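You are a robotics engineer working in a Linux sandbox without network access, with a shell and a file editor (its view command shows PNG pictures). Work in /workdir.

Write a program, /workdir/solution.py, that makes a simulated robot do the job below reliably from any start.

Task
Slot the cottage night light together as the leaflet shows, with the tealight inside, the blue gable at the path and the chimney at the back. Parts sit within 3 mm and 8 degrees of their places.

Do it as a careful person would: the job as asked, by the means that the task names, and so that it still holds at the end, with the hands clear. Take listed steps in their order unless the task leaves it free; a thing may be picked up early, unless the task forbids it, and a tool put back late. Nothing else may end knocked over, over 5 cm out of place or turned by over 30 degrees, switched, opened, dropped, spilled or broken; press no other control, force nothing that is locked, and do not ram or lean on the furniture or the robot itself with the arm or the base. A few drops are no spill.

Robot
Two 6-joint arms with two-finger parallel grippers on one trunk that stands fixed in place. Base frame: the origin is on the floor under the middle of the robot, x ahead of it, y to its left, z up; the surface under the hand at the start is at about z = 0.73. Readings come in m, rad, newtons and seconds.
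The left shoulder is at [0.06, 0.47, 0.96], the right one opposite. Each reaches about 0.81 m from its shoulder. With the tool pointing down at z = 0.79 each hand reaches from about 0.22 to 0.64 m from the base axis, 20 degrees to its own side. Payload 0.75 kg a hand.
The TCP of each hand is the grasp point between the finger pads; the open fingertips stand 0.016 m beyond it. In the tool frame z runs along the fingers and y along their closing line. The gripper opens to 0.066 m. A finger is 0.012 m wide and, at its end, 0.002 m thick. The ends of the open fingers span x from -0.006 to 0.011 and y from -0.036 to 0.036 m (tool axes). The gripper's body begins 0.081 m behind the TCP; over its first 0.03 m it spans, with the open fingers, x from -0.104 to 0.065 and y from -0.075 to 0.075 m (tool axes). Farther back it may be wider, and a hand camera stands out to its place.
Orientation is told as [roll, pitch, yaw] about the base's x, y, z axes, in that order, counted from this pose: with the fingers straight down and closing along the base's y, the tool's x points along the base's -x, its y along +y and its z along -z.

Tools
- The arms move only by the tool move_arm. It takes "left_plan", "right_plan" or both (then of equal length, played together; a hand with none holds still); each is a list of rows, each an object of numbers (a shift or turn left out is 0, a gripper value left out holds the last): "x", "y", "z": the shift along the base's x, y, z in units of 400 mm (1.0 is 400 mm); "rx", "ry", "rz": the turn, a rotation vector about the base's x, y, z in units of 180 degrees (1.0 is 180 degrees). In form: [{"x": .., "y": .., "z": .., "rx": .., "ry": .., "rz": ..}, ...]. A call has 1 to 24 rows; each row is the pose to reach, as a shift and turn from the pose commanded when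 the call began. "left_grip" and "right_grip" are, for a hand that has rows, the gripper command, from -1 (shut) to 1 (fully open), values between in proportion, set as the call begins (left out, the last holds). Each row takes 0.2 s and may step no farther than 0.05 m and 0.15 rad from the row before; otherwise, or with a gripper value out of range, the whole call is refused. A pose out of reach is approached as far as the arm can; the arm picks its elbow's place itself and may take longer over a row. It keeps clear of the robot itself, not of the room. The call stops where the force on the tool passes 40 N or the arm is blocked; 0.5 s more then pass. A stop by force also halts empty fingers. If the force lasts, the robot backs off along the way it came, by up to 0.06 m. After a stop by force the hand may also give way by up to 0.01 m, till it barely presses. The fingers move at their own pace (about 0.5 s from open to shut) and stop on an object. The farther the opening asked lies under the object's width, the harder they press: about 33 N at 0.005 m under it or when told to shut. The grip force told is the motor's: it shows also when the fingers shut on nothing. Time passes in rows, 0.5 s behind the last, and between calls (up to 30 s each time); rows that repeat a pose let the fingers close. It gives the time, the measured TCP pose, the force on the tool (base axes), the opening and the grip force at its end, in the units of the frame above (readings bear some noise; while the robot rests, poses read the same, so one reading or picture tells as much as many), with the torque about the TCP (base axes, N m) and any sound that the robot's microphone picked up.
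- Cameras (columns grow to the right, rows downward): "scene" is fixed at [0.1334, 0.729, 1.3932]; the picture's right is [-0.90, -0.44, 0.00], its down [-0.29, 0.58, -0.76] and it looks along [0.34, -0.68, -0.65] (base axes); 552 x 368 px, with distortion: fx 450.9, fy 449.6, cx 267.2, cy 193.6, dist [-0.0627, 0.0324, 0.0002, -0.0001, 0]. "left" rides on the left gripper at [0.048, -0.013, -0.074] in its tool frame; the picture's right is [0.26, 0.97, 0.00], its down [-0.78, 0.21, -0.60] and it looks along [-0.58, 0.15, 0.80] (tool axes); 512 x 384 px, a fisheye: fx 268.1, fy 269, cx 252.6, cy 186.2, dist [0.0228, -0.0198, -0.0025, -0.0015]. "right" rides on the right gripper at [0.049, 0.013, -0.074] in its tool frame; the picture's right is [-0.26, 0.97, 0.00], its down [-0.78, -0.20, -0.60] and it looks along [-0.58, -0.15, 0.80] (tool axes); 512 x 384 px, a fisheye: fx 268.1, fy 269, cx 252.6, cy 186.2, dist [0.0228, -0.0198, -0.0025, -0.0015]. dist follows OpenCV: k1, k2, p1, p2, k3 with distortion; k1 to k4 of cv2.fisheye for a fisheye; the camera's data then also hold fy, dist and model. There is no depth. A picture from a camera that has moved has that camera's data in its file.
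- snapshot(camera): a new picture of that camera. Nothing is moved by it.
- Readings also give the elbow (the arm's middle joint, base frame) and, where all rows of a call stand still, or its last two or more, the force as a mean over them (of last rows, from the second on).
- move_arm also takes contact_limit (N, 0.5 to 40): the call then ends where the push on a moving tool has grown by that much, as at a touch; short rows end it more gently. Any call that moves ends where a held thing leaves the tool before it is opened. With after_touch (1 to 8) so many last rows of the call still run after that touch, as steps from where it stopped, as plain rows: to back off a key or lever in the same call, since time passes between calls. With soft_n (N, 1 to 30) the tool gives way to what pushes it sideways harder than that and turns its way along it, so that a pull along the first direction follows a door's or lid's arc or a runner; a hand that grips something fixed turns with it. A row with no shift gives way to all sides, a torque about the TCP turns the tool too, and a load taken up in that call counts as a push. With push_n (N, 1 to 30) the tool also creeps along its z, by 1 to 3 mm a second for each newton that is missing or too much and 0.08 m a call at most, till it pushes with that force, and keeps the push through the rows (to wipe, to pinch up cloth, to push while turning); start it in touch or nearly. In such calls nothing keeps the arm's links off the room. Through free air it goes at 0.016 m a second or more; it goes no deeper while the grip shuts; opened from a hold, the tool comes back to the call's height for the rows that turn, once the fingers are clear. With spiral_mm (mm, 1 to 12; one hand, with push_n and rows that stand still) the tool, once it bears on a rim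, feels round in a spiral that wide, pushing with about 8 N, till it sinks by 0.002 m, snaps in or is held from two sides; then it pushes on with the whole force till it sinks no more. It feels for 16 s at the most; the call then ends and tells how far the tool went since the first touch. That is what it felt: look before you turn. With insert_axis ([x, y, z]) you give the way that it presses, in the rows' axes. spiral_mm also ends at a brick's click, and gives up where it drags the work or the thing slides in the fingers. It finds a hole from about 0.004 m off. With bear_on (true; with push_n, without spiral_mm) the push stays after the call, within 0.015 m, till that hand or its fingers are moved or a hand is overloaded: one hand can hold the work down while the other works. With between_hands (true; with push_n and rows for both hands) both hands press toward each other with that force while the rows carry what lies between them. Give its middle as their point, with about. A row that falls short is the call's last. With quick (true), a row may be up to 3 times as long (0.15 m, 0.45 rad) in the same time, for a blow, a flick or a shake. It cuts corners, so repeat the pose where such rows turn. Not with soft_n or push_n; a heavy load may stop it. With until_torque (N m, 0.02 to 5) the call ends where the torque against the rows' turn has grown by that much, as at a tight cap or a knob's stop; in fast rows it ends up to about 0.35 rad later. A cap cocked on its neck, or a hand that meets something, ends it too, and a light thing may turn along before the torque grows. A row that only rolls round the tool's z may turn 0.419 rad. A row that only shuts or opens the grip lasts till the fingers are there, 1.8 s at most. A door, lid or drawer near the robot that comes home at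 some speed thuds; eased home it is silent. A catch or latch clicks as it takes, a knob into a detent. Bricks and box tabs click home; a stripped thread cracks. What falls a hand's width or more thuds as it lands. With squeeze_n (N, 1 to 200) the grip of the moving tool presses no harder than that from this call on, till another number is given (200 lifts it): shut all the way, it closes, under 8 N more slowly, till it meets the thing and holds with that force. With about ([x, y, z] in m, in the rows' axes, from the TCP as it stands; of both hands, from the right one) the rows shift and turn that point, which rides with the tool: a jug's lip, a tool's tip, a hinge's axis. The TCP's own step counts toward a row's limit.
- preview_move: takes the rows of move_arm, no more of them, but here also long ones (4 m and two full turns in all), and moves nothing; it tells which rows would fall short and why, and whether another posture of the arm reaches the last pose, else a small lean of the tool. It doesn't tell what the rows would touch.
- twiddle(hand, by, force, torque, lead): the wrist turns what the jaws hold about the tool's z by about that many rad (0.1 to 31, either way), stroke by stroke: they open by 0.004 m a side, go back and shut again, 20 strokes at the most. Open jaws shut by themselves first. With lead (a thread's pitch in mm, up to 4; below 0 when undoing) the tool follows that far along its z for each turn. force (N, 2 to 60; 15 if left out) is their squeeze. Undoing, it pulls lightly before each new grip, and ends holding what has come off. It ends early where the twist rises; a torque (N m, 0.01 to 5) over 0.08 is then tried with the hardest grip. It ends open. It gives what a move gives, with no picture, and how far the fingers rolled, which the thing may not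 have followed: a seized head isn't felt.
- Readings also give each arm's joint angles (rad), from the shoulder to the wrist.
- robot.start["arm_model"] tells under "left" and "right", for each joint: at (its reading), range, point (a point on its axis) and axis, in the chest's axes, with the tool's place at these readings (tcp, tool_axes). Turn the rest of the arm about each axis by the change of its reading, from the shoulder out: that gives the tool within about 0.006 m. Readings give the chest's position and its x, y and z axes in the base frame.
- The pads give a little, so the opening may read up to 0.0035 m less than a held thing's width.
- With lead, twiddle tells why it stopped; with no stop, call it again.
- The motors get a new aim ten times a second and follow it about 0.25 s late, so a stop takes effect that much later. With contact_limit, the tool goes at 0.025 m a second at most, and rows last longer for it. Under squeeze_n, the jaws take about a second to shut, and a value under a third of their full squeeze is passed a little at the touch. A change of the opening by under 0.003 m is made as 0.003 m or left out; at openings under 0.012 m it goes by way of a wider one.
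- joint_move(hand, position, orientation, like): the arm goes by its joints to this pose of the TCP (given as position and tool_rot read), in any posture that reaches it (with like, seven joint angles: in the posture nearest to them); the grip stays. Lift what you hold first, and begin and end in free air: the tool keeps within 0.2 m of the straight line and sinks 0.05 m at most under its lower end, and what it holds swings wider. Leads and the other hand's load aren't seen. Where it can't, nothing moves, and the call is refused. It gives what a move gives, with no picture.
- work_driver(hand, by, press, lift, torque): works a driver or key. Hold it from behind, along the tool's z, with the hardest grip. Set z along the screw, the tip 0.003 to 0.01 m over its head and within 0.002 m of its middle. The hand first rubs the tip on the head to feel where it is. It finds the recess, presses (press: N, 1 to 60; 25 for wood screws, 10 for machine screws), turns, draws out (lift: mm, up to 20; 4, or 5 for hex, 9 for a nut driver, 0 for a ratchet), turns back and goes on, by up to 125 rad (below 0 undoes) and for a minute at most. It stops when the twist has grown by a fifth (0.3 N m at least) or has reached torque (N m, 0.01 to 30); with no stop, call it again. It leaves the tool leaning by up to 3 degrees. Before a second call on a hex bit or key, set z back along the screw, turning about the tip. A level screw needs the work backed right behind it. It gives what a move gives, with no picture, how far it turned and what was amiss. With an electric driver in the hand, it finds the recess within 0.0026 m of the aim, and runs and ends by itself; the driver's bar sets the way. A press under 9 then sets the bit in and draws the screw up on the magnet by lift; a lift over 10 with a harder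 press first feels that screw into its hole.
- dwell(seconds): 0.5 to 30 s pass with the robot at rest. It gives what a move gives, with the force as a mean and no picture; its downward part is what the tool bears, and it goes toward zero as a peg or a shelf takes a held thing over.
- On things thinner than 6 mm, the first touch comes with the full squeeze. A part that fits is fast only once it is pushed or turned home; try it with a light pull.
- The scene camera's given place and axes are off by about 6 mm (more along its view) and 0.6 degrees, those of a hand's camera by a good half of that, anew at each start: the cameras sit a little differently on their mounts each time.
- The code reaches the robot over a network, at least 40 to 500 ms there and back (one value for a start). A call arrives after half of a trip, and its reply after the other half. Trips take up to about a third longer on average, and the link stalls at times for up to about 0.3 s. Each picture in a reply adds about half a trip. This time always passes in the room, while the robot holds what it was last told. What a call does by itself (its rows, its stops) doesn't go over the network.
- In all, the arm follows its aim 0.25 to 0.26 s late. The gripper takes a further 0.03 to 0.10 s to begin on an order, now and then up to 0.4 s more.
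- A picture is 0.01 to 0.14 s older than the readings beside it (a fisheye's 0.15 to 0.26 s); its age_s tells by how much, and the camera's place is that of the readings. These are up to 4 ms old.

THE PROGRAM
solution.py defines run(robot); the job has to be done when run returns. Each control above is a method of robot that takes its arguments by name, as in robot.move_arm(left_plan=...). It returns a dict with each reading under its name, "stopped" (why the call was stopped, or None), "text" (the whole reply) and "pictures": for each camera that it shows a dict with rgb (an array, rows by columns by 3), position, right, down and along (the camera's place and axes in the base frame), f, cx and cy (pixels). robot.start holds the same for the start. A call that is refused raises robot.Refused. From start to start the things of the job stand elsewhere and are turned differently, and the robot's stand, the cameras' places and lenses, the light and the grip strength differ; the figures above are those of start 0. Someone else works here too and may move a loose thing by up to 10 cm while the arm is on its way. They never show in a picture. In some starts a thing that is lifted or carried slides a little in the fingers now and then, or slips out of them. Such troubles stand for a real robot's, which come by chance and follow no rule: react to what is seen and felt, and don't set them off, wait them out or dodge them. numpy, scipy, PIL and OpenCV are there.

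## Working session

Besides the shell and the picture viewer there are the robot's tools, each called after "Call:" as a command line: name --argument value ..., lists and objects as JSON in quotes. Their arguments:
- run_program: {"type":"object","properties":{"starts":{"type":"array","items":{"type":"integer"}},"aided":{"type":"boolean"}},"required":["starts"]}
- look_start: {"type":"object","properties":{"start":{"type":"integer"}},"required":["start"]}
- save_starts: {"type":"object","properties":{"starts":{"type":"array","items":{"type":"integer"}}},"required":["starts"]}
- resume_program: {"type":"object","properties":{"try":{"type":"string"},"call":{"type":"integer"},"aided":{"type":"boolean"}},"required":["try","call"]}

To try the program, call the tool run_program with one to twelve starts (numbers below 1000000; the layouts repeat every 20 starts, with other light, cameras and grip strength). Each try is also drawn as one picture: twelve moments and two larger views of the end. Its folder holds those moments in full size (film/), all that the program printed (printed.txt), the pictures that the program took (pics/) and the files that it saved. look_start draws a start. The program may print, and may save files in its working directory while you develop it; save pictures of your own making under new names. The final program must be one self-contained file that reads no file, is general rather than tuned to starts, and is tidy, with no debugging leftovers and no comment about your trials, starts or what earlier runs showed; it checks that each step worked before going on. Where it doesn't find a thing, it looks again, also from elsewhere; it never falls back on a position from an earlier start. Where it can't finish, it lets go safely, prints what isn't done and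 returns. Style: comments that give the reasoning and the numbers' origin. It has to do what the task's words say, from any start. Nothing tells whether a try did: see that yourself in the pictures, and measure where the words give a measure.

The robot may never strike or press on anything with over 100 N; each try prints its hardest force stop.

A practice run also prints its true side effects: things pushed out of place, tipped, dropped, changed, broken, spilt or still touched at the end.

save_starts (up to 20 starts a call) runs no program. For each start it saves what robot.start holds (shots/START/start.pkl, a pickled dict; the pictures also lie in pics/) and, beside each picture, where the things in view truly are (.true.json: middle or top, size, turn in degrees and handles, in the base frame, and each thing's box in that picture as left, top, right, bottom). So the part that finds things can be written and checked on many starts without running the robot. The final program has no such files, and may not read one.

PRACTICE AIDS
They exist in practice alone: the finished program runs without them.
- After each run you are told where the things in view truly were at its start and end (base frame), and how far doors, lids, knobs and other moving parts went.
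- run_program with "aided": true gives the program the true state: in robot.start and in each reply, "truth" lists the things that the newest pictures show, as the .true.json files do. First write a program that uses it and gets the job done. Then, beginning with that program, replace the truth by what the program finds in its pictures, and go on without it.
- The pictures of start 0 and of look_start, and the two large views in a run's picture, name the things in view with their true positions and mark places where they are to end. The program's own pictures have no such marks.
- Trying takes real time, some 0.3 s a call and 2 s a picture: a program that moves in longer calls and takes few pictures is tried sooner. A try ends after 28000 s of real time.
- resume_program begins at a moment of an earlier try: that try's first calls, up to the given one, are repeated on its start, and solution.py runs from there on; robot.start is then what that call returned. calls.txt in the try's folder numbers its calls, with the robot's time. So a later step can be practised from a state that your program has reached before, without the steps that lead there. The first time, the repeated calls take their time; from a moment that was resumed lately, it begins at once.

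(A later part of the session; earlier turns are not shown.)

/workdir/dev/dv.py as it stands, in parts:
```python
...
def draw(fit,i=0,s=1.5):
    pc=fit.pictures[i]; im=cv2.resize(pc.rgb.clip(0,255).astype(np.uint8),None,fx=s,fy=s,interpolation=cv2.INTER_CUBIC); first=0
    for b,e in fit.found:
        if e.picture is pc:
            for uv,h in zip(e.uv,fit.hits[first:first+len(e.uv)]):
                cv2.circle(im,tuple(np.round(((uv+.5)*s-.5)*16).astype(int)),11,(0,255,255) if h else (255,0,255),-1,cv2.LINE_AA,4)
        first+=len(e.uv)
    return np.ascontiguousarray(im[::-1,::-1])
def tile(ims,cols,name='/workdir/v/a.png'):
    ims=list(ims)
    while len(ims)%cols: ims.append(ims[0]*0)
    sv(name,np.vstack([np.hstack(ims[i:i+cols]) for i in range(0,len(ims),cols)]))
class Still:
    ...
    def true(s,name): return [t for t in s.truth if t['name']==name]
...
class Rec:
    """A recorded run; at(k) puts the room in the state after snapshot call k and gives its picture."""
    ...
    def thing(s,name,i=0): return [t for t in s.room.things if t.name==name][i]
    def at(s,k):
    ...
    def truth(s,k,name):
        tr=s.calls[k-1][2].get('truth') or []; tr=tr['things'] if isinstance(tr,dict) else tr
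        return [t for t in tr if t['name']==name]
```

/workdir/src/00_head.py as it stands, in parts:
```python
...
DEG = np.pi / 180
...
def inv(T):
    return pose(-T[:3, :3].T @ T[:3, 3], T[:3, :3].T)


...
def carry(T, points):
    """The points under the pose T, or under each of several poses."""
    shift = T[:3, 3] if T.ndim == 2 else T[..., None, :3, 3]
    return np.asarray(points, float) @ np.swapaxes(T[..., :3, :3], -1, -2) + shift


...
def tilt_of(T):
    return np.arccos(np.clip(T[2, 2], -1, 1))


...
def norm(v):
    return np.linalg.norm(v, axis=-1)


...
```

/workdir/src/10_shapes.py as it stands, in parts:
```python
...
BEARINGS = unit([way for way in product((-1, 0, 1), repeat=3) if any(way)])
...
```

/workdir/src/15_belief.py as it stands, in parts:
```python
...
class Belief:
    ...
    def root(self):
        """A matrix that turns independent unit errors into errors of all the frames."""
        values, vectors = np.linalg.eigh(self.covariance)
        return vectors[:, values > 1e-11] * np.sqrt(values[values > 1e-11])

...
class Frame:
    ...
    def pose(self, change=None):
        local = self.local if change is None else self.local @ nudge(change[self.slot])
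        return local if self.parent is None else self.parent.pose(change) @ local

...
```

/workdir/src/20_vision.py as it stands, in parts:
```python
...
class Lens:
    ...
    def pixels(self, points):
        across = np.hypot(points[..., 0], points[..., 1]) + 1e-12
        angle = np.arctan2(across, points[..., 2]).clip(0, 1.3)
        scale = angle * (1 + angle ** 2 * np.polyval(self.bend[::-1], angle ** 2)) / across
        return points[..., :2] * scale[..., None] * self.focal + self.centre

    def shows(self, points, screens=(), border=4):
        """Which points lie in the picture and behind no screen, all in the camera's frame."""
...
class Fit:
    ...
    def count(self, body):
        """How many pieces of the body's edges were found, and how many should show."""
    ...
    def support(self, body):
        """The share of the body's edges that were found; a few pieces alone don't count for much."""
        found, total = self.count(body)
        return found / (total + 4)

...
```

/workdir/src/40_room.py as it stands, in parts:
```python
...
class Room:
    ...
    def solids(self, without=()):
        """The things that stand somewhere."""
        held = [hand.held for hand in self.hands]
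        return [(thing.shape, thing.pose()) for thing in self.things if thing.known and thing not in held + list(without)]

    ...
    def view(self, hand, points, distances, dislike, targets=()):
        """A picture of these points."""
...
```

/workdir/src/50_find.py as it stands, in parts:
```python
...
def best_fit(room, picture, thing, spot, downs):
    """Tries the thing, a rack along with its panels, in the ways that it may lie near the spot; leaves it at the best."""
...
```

Call:
run_program --starts '[4,6,8,10]' --aided true

```text
start 4: the program ran to its end; ended at 272 s after 98 calls; force stops 0; side effects: none; picture: runs/012_start4/film.png
truly, at the start (base frame, m): cottage base middle [0.415, 0.079, 0.738], turned -79.0 degrees; door gable middle [0.518, 0.418, 0.783], turned -88.0 degrees; side wall panel middle [0.451, 0.416, 0.76], turned -88.0 degrees; tabbed tree half middle [0.387, 0.414, 0.769], turned -88.0 degrees; picket fence middle [0.326, 0.412, 0.753], turned -88.0 degrees; window gable middle [0.521, 0.298, 0.783], turned -88.0 degrees; side wall panel middle [0.454, 0.296, 0.76], turned -88.0 degrees; tabbed tree half middle [0.391, 0.294, 0.769], turned -88.0 degrees; picket fence middle [0.329, 0.292, 0.753], turned -88.0 degrees; pointed tree half middle [0.425, -0.3, 0.769], turned -95.0 degrees; pointed tree half middle [0.489, -0.306, 0.769], turned -95.0 degrees; battery tealight middle [0.303, -0.116, 0.762], turned -14.0 degrees; cottage roof middle [0.465, -0.183, 0.778], turned -95.0 degrees; chimney pot middle [0.444, -0.387, 0.743], turned -58.0 degrees; snowman figure middle [0.639, -0.17, 0.755], turned -108.0 degrees; wall board middle [0.423, 0.355, 0.736], turned -88.0 degrees
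truly, at the end (base frame, m): cottage base middle [0.415, 0.079, 0.738], turned -79.0 degrees; door gable middle [0.518, 0.418, 0.783], turned -88.0 degrees; side wall panel middle [0.451, 0.416, 0.76], turned -88.0 degrees; tabbed tree half middle [0.387, 0.414, 0.769], turned -88.0 degrees; picket fence middle [0.326, 0.412, 0.753], turned -88.0 degrees; window gable middle [0.521, 0.298, 0.783], turned -88.0 degrees; side wall panel middle [0.454, 0.296, 0.76], turned -88.0 degrees; tabbed tree half middle [0.391, 0.294, 0.769], turned -88.0 degrees; picket fence middle [0.329, 0.292, 0.753], turned -88.0 degrees; pointed tree half middle [0.425, -0.3, 0.769], turned -95.0 degrees; pointed tree half middle [0.489, -0.306, 0.769], turned -95.0 degrees; battery tealight middle [0.303, -0.116, 0.762], turned -14.0 degrees; cottage roof middle [0.465, -0.183, 0.778], turned -95.0 degrees; chimney pot middle [0.444, -0.387, 0.743], turned -58.0 degrees; snowman figure middle [0.639, -0.17, 0.755], turned -108.0 degrees; roof board middle [0.401, -0.223, 0.736], turned -95.0 degrees

start 6: the program ran to its end; ended at 297 s after 106 calls; force stops 0; side effects: none; picture: runs/012_start6/film.png
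truly, at the start (base frame, m): cottage base middle [0.474, 0.018, 0.738], turned -83.0 degrees; door gable middle [0.564, 0.356, 0.783], turned -96.0 degrees; side wall panel middle [0.498, 0.363, 0.76], turned -96.0 degrees; tabbed tree half middle [0.434, 0.37, 0.769], turned -96.0 degrees; picket fence middle [0.373, 0.376, 0.753], turned -96.0 degrees; window gable middle [0.552, 0.237, 0.783], turned -96.0 degrees; side wall panel middle [0.485, 0.244, 0.76], turned -96.0 degrees; tabbed tree half middle [0.422, 0.25, 0.769], turned -96.0 degrees; picket fence middle [0.361, 0.256, 0.753], turned -96.0 degrees; pointed tree half middle [0.495, -0.365, 0.769], turned -90.0 degrees; pointed tree half middle [0.56, -0.365, 0.769], turned -90.0 degrees; battery tealight middle [0.353, -0.153, 0.756], turned 62.0 degrees; cottage roof middle [0.497, -0.191, 0.778], turned -11.0 degrees; chimney pot middle [0.617, -0.059, 0.743], turned -107.0 degrees; snowman figure middle [0.373, -0.466, 0.755], turned 127.0 degrees; wall board middle [0.462, 0.306, 0.736], turned -96.0 degrees
truly, at the end (base frame, m): cottage base middle [0.474, 0.018, 0.738], turned -83.0 degrees; door gable middle [0.564, 0.356, 0.783], turned -96.0 degrees; side wall panel middle [0.498, 0.363, 0.76], turned -96.0 degrees; tabbed tree half middle [0.434, 0.37, 0.769], turned -96.0 degrees; picket fence middle [0.373, 0.376, 0.753], turned -96.0 degrees; window gable middle [0.552, 0.237, 0.783], turned -96.0 degrees; side wall panel middle [0.485, 0.244, 0.76], turned -96.0 degrees; tabbed tree half middle [0.422, 0.25, 0.769], turned -96.0 degrees; picket fence middle [0.361, 0.256, 0.753], turned -96.0 degrees; pointed tree half middle [0.495, -0.365, 0.769], turned -90.0 degrees;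 pointed tree half middle [0.56, -0.365, 0.769], turned -90.0 degrees; battery tealight middle [0.353, -0.153, 0.756], turned 62.0 degrees; cottage roof middle [0.497, -0.191, 0.778], turned -11.0 degrees; chimney pot middle [0.617, -0.059, 0.743], turned -107.0 degrees; snowman figure middle [0.373, -0.466, 0.755], turned 127.0 degrees; roof board middle [0.465, -0.29, 0.736], turned -90.0 degrees

start 8: the program ran to its end; ended at 297 s after 110 calls; force stops 0; side effects: none; picture: runs/012_start8/film.png
truly, at the start (base frame, m): cottage base middle [0.527, 0.037, 0.738], turned -97.0 degrees; door gable middle [0.555, 0.37, 0.783], turned -89.0 degrees; side wall panel middle [0.488, 0.368, 0.76], turned -89.0 degrees; tabbed tree half middle [0.425, 0.367, 0.769], turned -89.0 degrees; picket fence middle [0.363, 0.365, 0.753], turned -89.0 degrees; window gable middle [0.558, 0.25, 0.783], turned -89.0 degrees; side wall panel middle [0.491, 0.248, 0.76], turned -89.0 degrees; tabbed tree half middle [0.428, 0.247, 0.769], turned -89.0 degrees; picket fence middle [0.366, 0.245, 0.753], turned -89.0 degrees; pointed tree half middle [0.479, -0.372, 0.769], turned -87.0 degrees; pointed tree half middle [0.544, -0.368, 0.769], turned -87.0 degrees; battery tealight middle [0.376, -0.104, 0.75], turned 101.0 degrees; cottage roof middle [0.512, -0.21, 0.778], turned 134.0 degrees; chimney pot middle [0.357, -0.153, 0.739], turned -176.0 degrees; snowman figure middle [0.748, -0.386, 0.755], turned 20.0 degrees; roof board middle [0.445, -0.299, 0.736], turned -87.0 degrees
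truly, at the end (base frame, m): cottage base middle [0.527, 0.037, 0.738], turned -97.0 degrees; door gable middle [0.555, 0.37, 0.783], turned -89.0 degrees; side wall panel middle [0.488, 0.368, 0.76], turned -89.0 degrees; tabbed tree half middle [0.425, 0.367, 0.769], turned -89.0 degrees; picket fence middle [0.363, 0.365, 0.753], turned -89.0 degrees; window gable middle [0.558, 0.25, 0.783], turned -89.0 degrees; side wall panel middle [0.491, 0.248, 0.76], turned -89.0 degrees; tabbed tree half middle [0.428, 0.247, 0.769], turned -89.0 degrees; picket fence middle [0.366, 0.245, 0.753], turned -89.0 degrees; pointed tree half middle [0.479, -0.372, 0.769], turned -87.0 degrees; pointed tree half middle [0.544, -0.368, 0.769], turned -87.0 degrees; battery tealight middle [0.376, -0.104, 0.75], turned 101.0 degrees; cottage roof middle [0.512, -0.21, 0.778], turned 134.0 degrees; chimney pot middle [0.357, -0.153, 0.739], turned -176.0 degrees; snowman figure middle [0.748, -0.386, 0.755], turned 20.0 degrees; green lead plug middle [0.669, -0.502, 0.737], turned -90.0 degrees

start 10: the program ran to its end; ended at 305 s after 122 calls; force stops 0; side effects: none; picture: runs/012_start10/film.png
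truly, at the start (base frame, m): cottage base middle [0.432, -0.017, 0.738], turned 12.0 degrees; door gable middle [0.495, 0.313, 0.783], turned -96.0 degrees; side wall panel middle [0.428, 0.32, 0.76], turned -96.0 degrees; tabbed tree half middle [0.365, 0.326, 0.769], turned -96.0 degrees; picket fence middle [0.304, 0.332, 0.753], turned -96.0 degrees; window gable middle [0.483, 0.194, 0.783], turned -96.0 degrees; side wall panel middle [0.417, 0.2, 0.76], turned -96.0 degrees; tabbed tree half middle [0.353, 0.206, 0.769], turned -96.0 degrees; picket fence middle [0.292, 0.212, 0.753], turned -96.0 degrees; pointed tree half middle [0.43, -0.416, 0.769], turned -97.0 degrees; pointed tree half middle [0.495, -0.424, 0.769], turned -97.0 degrees; battery tealight middle [0.366, -0.195, 0.756], turned 67.0 degrees; cottage roof middle [0.52, -0.264, 0.772], turned -96.0 degrees; chimney pot middle [0.399, -0.512, 0.743], turned -113.0 degrees; snowman figure middle [0.487, -0.52, 0.755], turned -156.0 degrees; roof board middle [0.409, -0.338, 0.736], turned -97.0 degrees
truly, at the end (base frame, m): cottage base middle [0.432, -0.017, 0.738], turned 12.0 degrees; door gable middle [0.495, 0.313, 0.783], turned -96.0 degrees; side wall panel middle [0.428, 0.32, 0.76], turned -96.0 degrees; tabbed tree half middle [0.365, 0.326, 0.769], turned -96.0 degrees; picket fence middle [0.304, 0.332, 0.753], turned -96.0 degrees; window gable middle [0.483, 0.194, 0.783], turned -96.0 degrees; side wall panel middle [0.417, 0.2, 0.76], turned -96.0 degrees; tabbed tree half middle [0.353, 0.206, 0.769], turned -96.0 degrees; picket fence middle [0.292, 0.212, 0.753], turned -96.0 degrees; pointed tree half middle [0.43, -0.416, 0.769], turned -97.0 degrees; pointed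 tree half middle [0.495, -0.424, 0.769], turned -97.0 degrees; battery tealight middle [0.366, -0.195, 0.756], turned 67.0 degrees; cottage roof middle [0.52, -0.264, 0.772], turned -96.0 degrees; chimney pot middle [0.399, -0.512, 0.743], turned -113.0 degrees; snowman figure middle [0.487, -0.52, 0.755], turned -156.0 degrees; roof board middle [0.409, -0.338, 0.736], turned -97.0 degrees
.py", line 1650, in dev_run
    try: body(r)
         ~~~~^^^
  File "solution.py", line 1667, in run
    try: survey(room)
         ~~~~~~^^^^^^
  File "solution.py", line 1584, in survey
    search(room, [part for part in room.parts if part not in room.slots], LOOKOUTS[0])
    ~~~~~~^^^^^^^^^^^^^^^^^^^^^^^^^^^^^^^^^^^^^^^^^^^^^^^^^^^^^^^^^^^^^^^^^^^^^^^^^^^^
  File "solution.py", line 1633, in g
    try: r=f(*a,**k)
           ~^^^^^^^^
  File "solution.py", line 1556, in search
    raise Trouble("couldn't find the " + " and the ".join(missing))
<run_path>.Trouble: couldn't find the snowman
```

```bash
cd /workdir; for n in 4 6 8 10; do echo == $n; grep -E " off |known=|examine False|cpu" runs/012_start$n/log.txt | grep -vE "gable|wall|tabbed|fence" | cut -c1-120; done; grep -E "hints snow|examine snow" runs/012_start10/log.txt | cut -c1-120
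```

```text
== 4
[76] < examine False 1.0s
[86] < examine False 0.8s
[98] base off [-4.4  0.9  1. ] yaw -0.4 tilt 0.0/0
[98] left rack off [-4.7  0.9  0.4] yaw -0.3 tilt 0.0/0
[98] right rack off [-2.1  2.   0.4] yaw 0.0 tilt 0.1/0
[98] tealight off [ -4.2   2.2 -15.2] yaw -102.4 tilt 179.1/0
[98] roof off [-4.3  0.7  0.4] yaw 0.0 tilt 0.1/0
[98] chimney pot off [-3.7  1.7  0.3] yaw 58.4 tilt 0.5/0
[98] pointed tree half off [-3.   1.2  0.8] yaw -0.0 tilt 0.2/0
[98] pointed tree half off [-2.1  2.   0.7] yaw 0.0 tilt 0.4/0
[98] snowman off [-3.4  1.4 -0.2] yaw 108.8 tilt 0.2/0
== 6
[87] < examine False 0.3s
[91] < examine False 0.8s
[106] base off [ 4.  -0.8  1. ] yaw -0.2 tilt 0.2/0
[106] left rack off [3.2 2.3 0.3] yaw 0.3 tilt 0.3/0
[106] right rack off [ 5.6 -1.   0.5] yaw 0.2 tilt 0.2/0
[106] tealight off [  3.   -7.8 -12.3] yaw 39.4 tilt 151.3/27
[106] roof off [ 4.8 -1.1  0.4] yaw 0.4 tilt 0.1/0
[106] chimney pot off [ 5.8 -0.1 -1.5] yaw 106.4 tilt 0.3/0
[106] pointed tree half off [ 4.6 -0.9  0.7] yaw 0.2 tilt 1.4/0
[106] pointed tree half off [ 6.1 -1.2  0.7] yaw 0.2 tilt 0.4/0
[106] snowman off [ 6.1 -0.4  1.4] yaw -126.8 tilt 0.1/0
== 8
[76] < examine False 0.9s
[78] < examine False 0.8s
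[82] < examine False 0.8s
[88] < examine False 0.9s
[92] < examine False 0.6s
[94] < examine False 0.7s
[110] base off [-2.6  3.7  1.4] yaw 0.2 tilt 0.2/0
[110] left rack off [-4.5  2.6  0.6] yaw 0.9 tilt 0.2/0
[110] right rack off [1.1 3.8 0.9] yaw 1.0 tilt 0.1/0
[110] tealight off [ 410.9 -456.8    2.9] yaw -101.4 tilt 0.1/0
[110] roof off [2.  3.5 2.2] yaw -179.0 tilt 0.0/0
[110] chimney pot off [0.9 1.5 0.6] yaw -87.8 tilt 86.5/86
[110] pointed tree half off [1.6 3.7 1.5] yaw 1.1 tilt 0.8/0
[110] pointed tree half off [2.2 4.5 1.6] yaw 1.0 tilt 0.1/0
[110] snowman off [3.6 8.8 1.2] yaw -19.3 tilt 0.1/0
== 10
[71] < examine False 1.0s
[92] < examine False 0.8s
[94] < examine False 0.6s
[105] < examine False 0.5s
[107] < examine False 0.6s
[114] < examine False 0.3s
[118] < examine False 0.1s
[122] < examine False 0.9s
[122] base off [-2.3 -0.2  2.2] yaw -0.0 tilt 0.1/0
[122] left rack off [-4.  -1.1  1.2] yaw 0.3 tilt 0.3/0
[122] right rack off [-1.3 -0.6  1.4] yaw 0.3 tilt 0.0/0
[122] tealight off [ -2.6  -7.2 -13.9] yaw 42.5 tilt 154.5/27
[122] roof off [-3.4  0.3  1.5] yaw 0.8 tilt 6.5/6
[122] chimney pot off [-1.9 -0.3  0.6] yaw 112.9 tilt 0.3/0
[122] pointed tree half off [-1.3 -0.5  1.9] yaw 0.4 tilt 0.3/0
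[122] pointed tree half off [-1.7 -0.3  1.9] yaw 0.3 tilt 0.4/0
[122] snowman known=False
[55]   hints snowman 0.49(613,33) 0.60(787,-183) 0.50(614,29) 0.30(417,-518)
[68] > examine snowman [ 787.   -183.6   740.94]
[73]   hints snowman 0.37(728,-108)
[75]   hints snowman 0.45(672,-89) 0.40(624,-53) 0.48(650,-246) 0.45(678,-87)
[77]   hints snowman 0.36(490,-496) 0.34(488,-497)
[79]   hints snowman 0.34(169,-113)
[81]   hints snowman 0.51(672,142) 0.41(635,-136)
[83]   hints snowman 
[86]   hints snowman 
[88]   hints snowman 0.17(211,210) 0.08(384,342) 0.28(680,79)
[90]   hints snowman 0.26(187,-505) 0.47(655,-140) 0.39(627,-99) 0.45(641,-134) 0.30(720,-135)
[90] > examine snowman [ 655.87 -140.81  740.93]
[92] > examine snowman [627.94 -99.85 740.91]
[97]   hints snowman 
[99]   hints snowman 
[101]   hints snowman 0.28(483,-510)
[103]   hints snowman 0.38(469,-259) 0.35(181,-212) 0.36(281,145)
[103] > examine snowman [ 469.04 -259.07  752.83]
[105] > examine snowman [281.27 145.63 764.85]
[110]   hints snowman 0.44(643,-151) 0.32(675,-159) 0.47(642,-151)
[112]   hints snowman 0.29(166,51) 0.37(354,-197)
[112] > examine snowman [ 354.19 -197.9   755.58]
[116]   hints snowman 0.49(524,580) 0.31(525,578)
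[116] > examine snowman [524.3  580.25 740.85]
[120]   hints snowman 0.42(185,197) 0.48(174,191) 0.34(167,192)
[120] > examine snowman [174.53 191.03 741.33]
```

```bash
cd /workdir; grep -E "tealight|roof" runs/012_start8/log.txt | cut -c1-140;  grep -E "tealight" runs/012_start4/log.txt runs/012_start6/log.txt | cut -c1-160
```

```text
[60] > search ['tealight', 'roof', 'chimney pot', 'snowman']
[62]   hints tealight 0.38(728,-115) 0.49(755,-222) 0.50(714,-47)
[62]   hints roof 0.87(514,-206)
[67] > examine roof [ 514.8  -206.64  781.  ]
[69] fit020 ok roof 0.77(211) chi 2.0
[71] fit021 ok roof 0.90(158) chi 0.6
[73]   hints tealight 
[80]   hints tealight 0.44(713,-533) 0.60(749,-553) 0.37(639,-597) 0.49(732,-219) 0.45(692,-601)
[82] > examine tealight [ 749.86 -553.63  745.08]
[84] fit022 ok tealight 0.67(50) chi 2.5
[86] fit023 ok tealight 0.52(49) chi 1.5
[110] tealight off [ 410.9 -456.8    2.9] yaw -101.4 tilt 0.1/0
[110] roof off [2.  3.5 2.2] yaw -179.0 tilt 0.0/0
runs/012_start4/log.txt:[62] > search ['tealight', 'roof', 'chimney pot', 'snowman']
runs/012_start4/log.txt:[64]   hints tealight 0.30(440,-377) 0.28(403,-82) 0.33(719,-101) 0.57(426,-92)
runs/012_start4/log.txt:[73] > examine tealight [426.35 -92.45 745.9 ]
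runs/012_start4/log.txt:[78]   hints tealight 0.77(297,-117) 0.31(603,-559) 0.34(439,-346) 0.35(601,-558) 0.17(505,-543)
runs/012_start4/log.txt:[78] > examine tealight [ 297.76 -117.57  757.32]
runs/012_start4/log.txt:[80] fit022 ok tealight 0.95(82) chi 10.3
runs/012_start4/log.txt:[82] fit023 ok tealight 0.95(73) chi 0.9
runs/012_start4/log.txt:[98] tealight off [ -4.2   2.2 -15.2] yaw -102.4 tilt 179.1/0
runs/012_start6/log.txt:[66] > search ['tealight', 'roof', 'chimney pot', 'snowman']
runs/012_start6/log.txt:[68]   hints tealight 0.93(357,-162) 0.55(808,-135) 0.37(719,-162) 0.38(805,-168) 0.39(808,-166)
runs/012_start6/log.txt:[68] > examine tealight [ 357.33 -162.29  746.3 ]
runs/012_start6/log.txt:[70] fit018 ok tealight 0.94(82) chi 3.9
runs/012_start6/log.txt:[72] fit019 ok tealight 0.95(89) chi 1.4
runs/012_start6/log.txt:[106] tealight off [  3.   -7.8 -12.3] yaw 39.4 tilt 151.3/27
```

```bash
cd /workdir; python -c "
import cv2,numpy as np
fs=['4/f022','4/f023','6/f019','8/f020','8/f021','8/f022']
ims=[cv2.resize(cv2.imread('runs/012_start%s.jpg'%f),(640,480),interpolation=cv2.INTER_AREA) for f in fs]
cv2.imwrite('v/a.png',np.vstack([np.hstack(ims[:3]),np.hstack(ims[3:])]))"
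```

```text
(no output)
```

View /workdir/v/a.png

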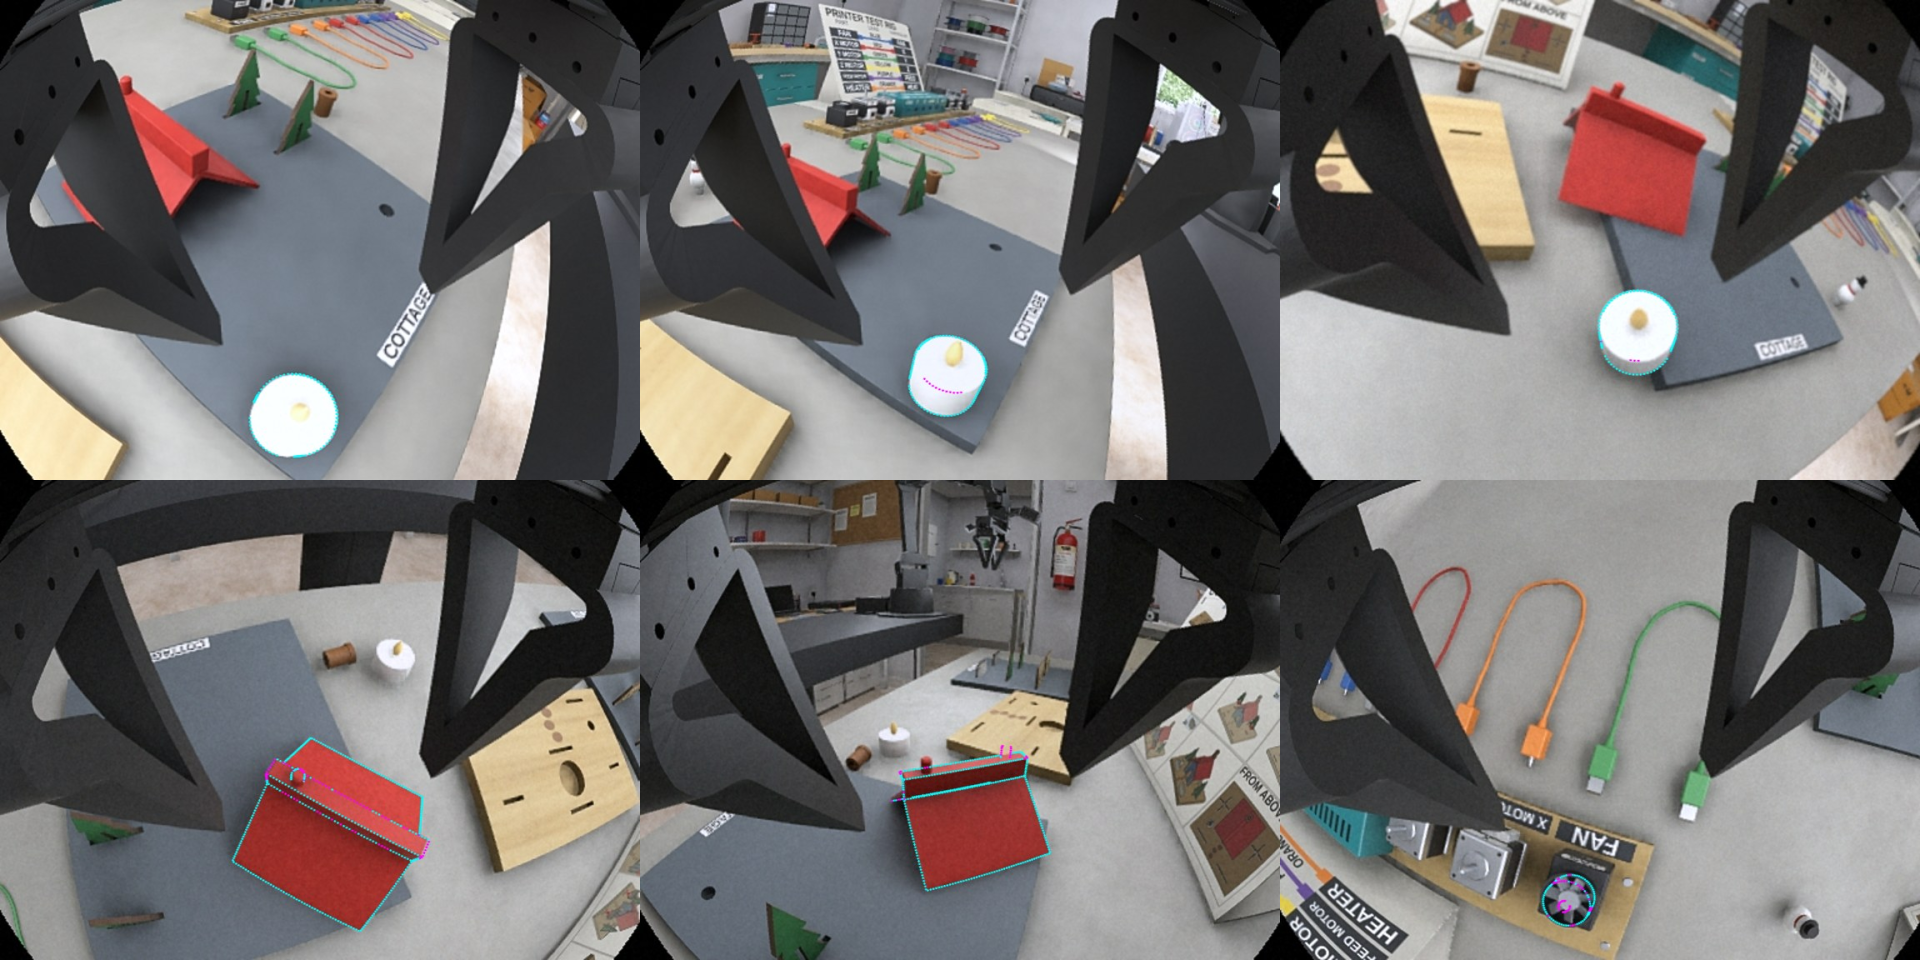

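```bash
cd /workdir; cat > dev/s4.py <<'EOF'
# crops of all sightings of a thing, with the fit started from the truth
from dv import *
name=sys.argv[1]; tn={'tealight':'battery tealight','snowman':'snowman figure','roof':'cottage roof'}.get(name,name); ims=[]
for run in sys.argv[2:]:
    r=Rec(run); room=r.room; th=r.thing(name)
    tr=[t for k in r.R['states'] for t in r.truth(k,tn)]
    if not tr: tr=[t for t in Still(int(r.dir.split('start')[1])).true(tn)]
    tr=tr[0]; c=np.array(tr['centre']); n=0
    for k in sorted(r.R['states']):
        if k<40: continue
        pc=r.at(k); th.known=False; view=inv(pc.camera.pose()); p=carry(view,c[None])
        scr=[(s,view@T) for s,T in r.hand.solids()]
        if norm(p[0])>0.42 or not pc.lens.shows(p+BEARINGS*0.012,scr,12).all(): continue
        f=best_fit(room,pc,th,c,th.downs[:2]); uv=pc.lens.pixels(p)[0]
        z=min(6,norm(p[0])*0.5/th.shape.radius)
        im=draw(f,0,z) if f else cv2.resize(pc.rgb.clip(0,255).astype(np.uint8),None,fx=z,fy=z)[::-1,::-1]
        im=cv2.getRectSubPix(np.ascontiguousarray(im),(260,260),tuple(map(float,(np.array([511,383])-uv)*z)))
        cv2.putText(im,'%s:%d d%.2f '%(run[-2:],k,norm(p[0]))+('s%.2f n%d t%d'%(f.support(th),f.count(th)[1],tilt_of(th.pose(f.root@f.x))/DEG) if f else '-'),(2,14),0,.45,(255,255,0),1)
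        ims.append(im); n+=1
        if n==7: break
tile(ims[:35],7)
EOF
time python dev/s4.py tealight 012_start4 012_start6 012_start8 012_start10 011_start2
```

```text
real	0m19.297s
user	0m36.313s
sys	0m0.271s
```

View /workdir/v/a.png

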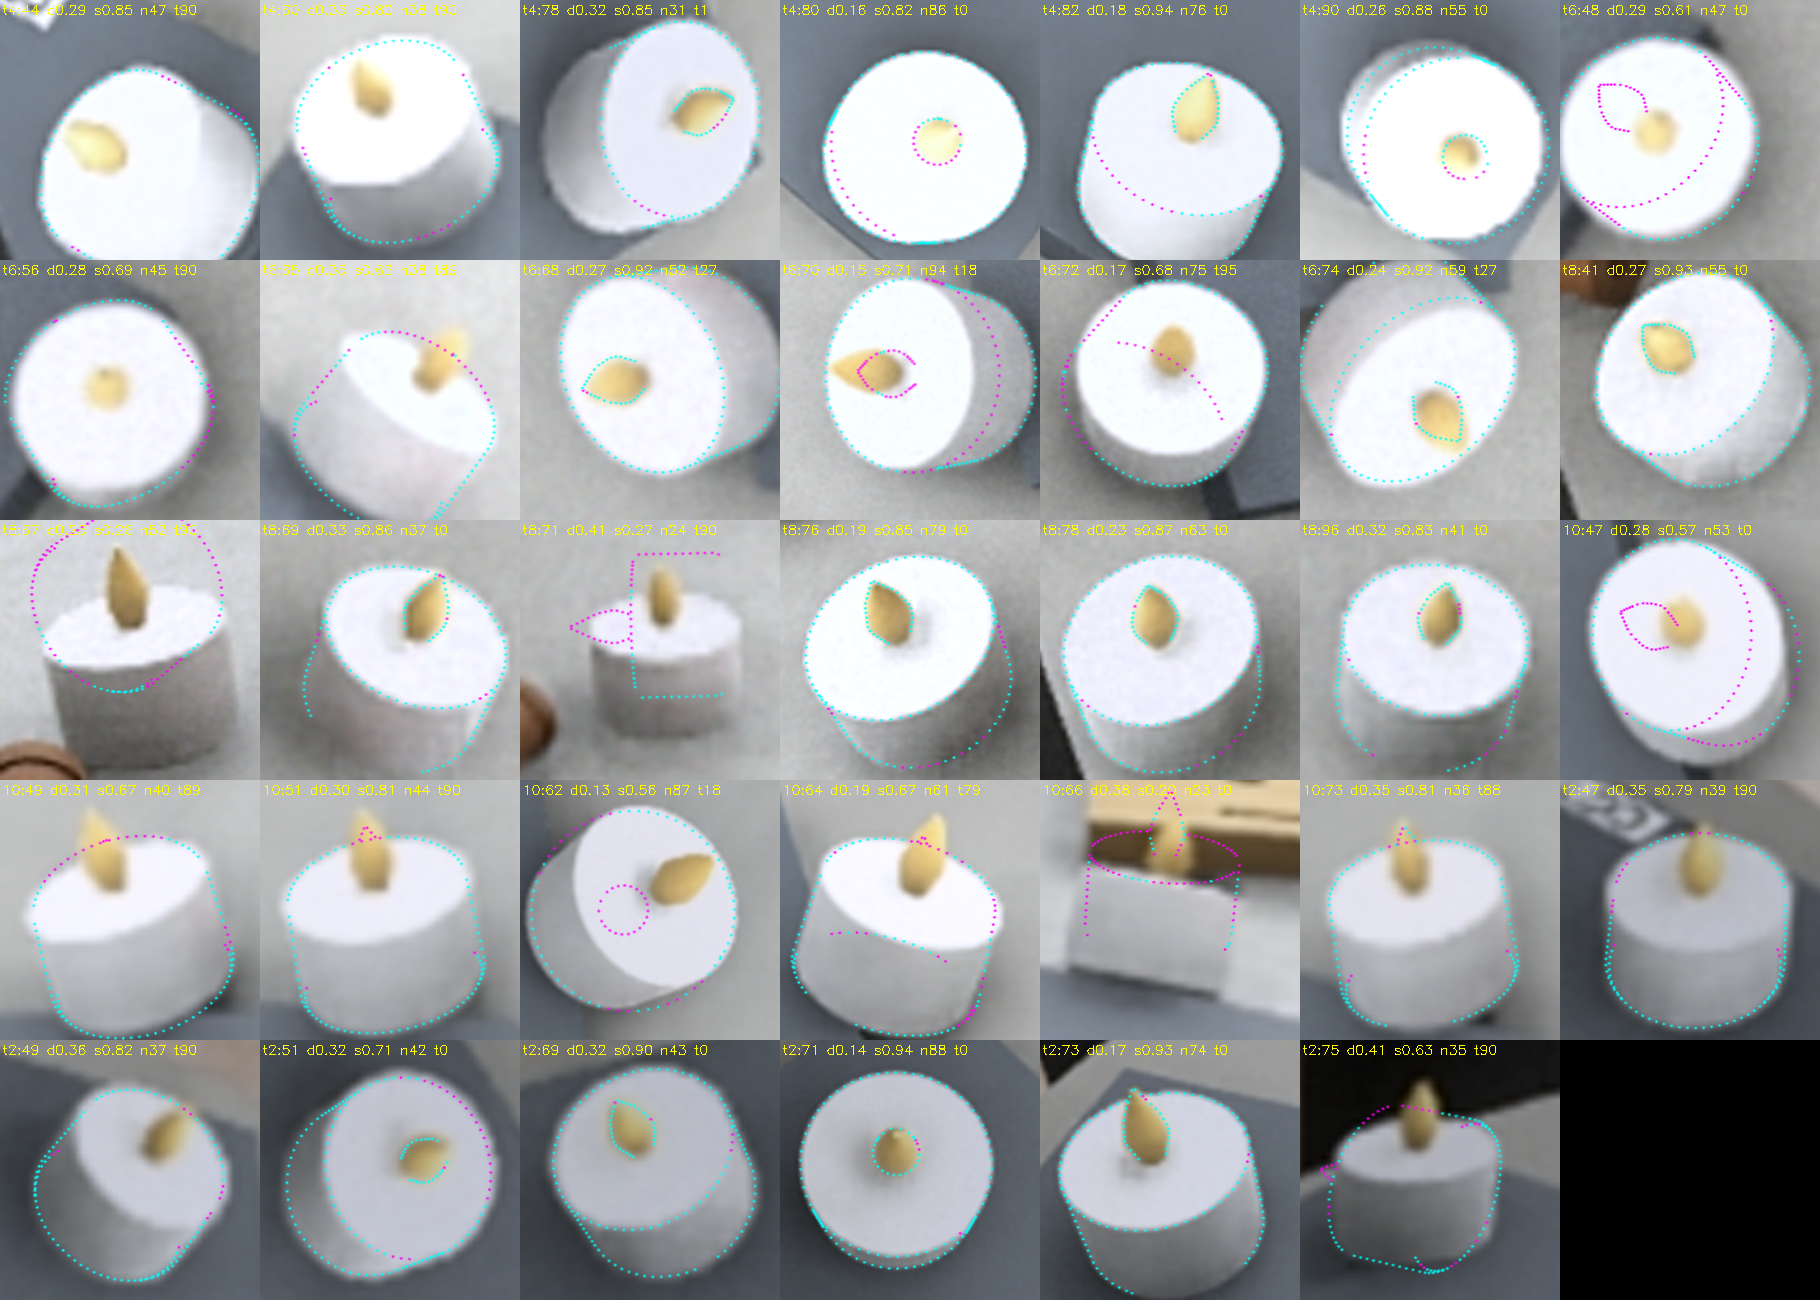

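```bash
cd /workdir; python dev/s4.py snowman 012_start4 012_start6 012_start8 012_start10 011_start2
```

```text
(no output)
```

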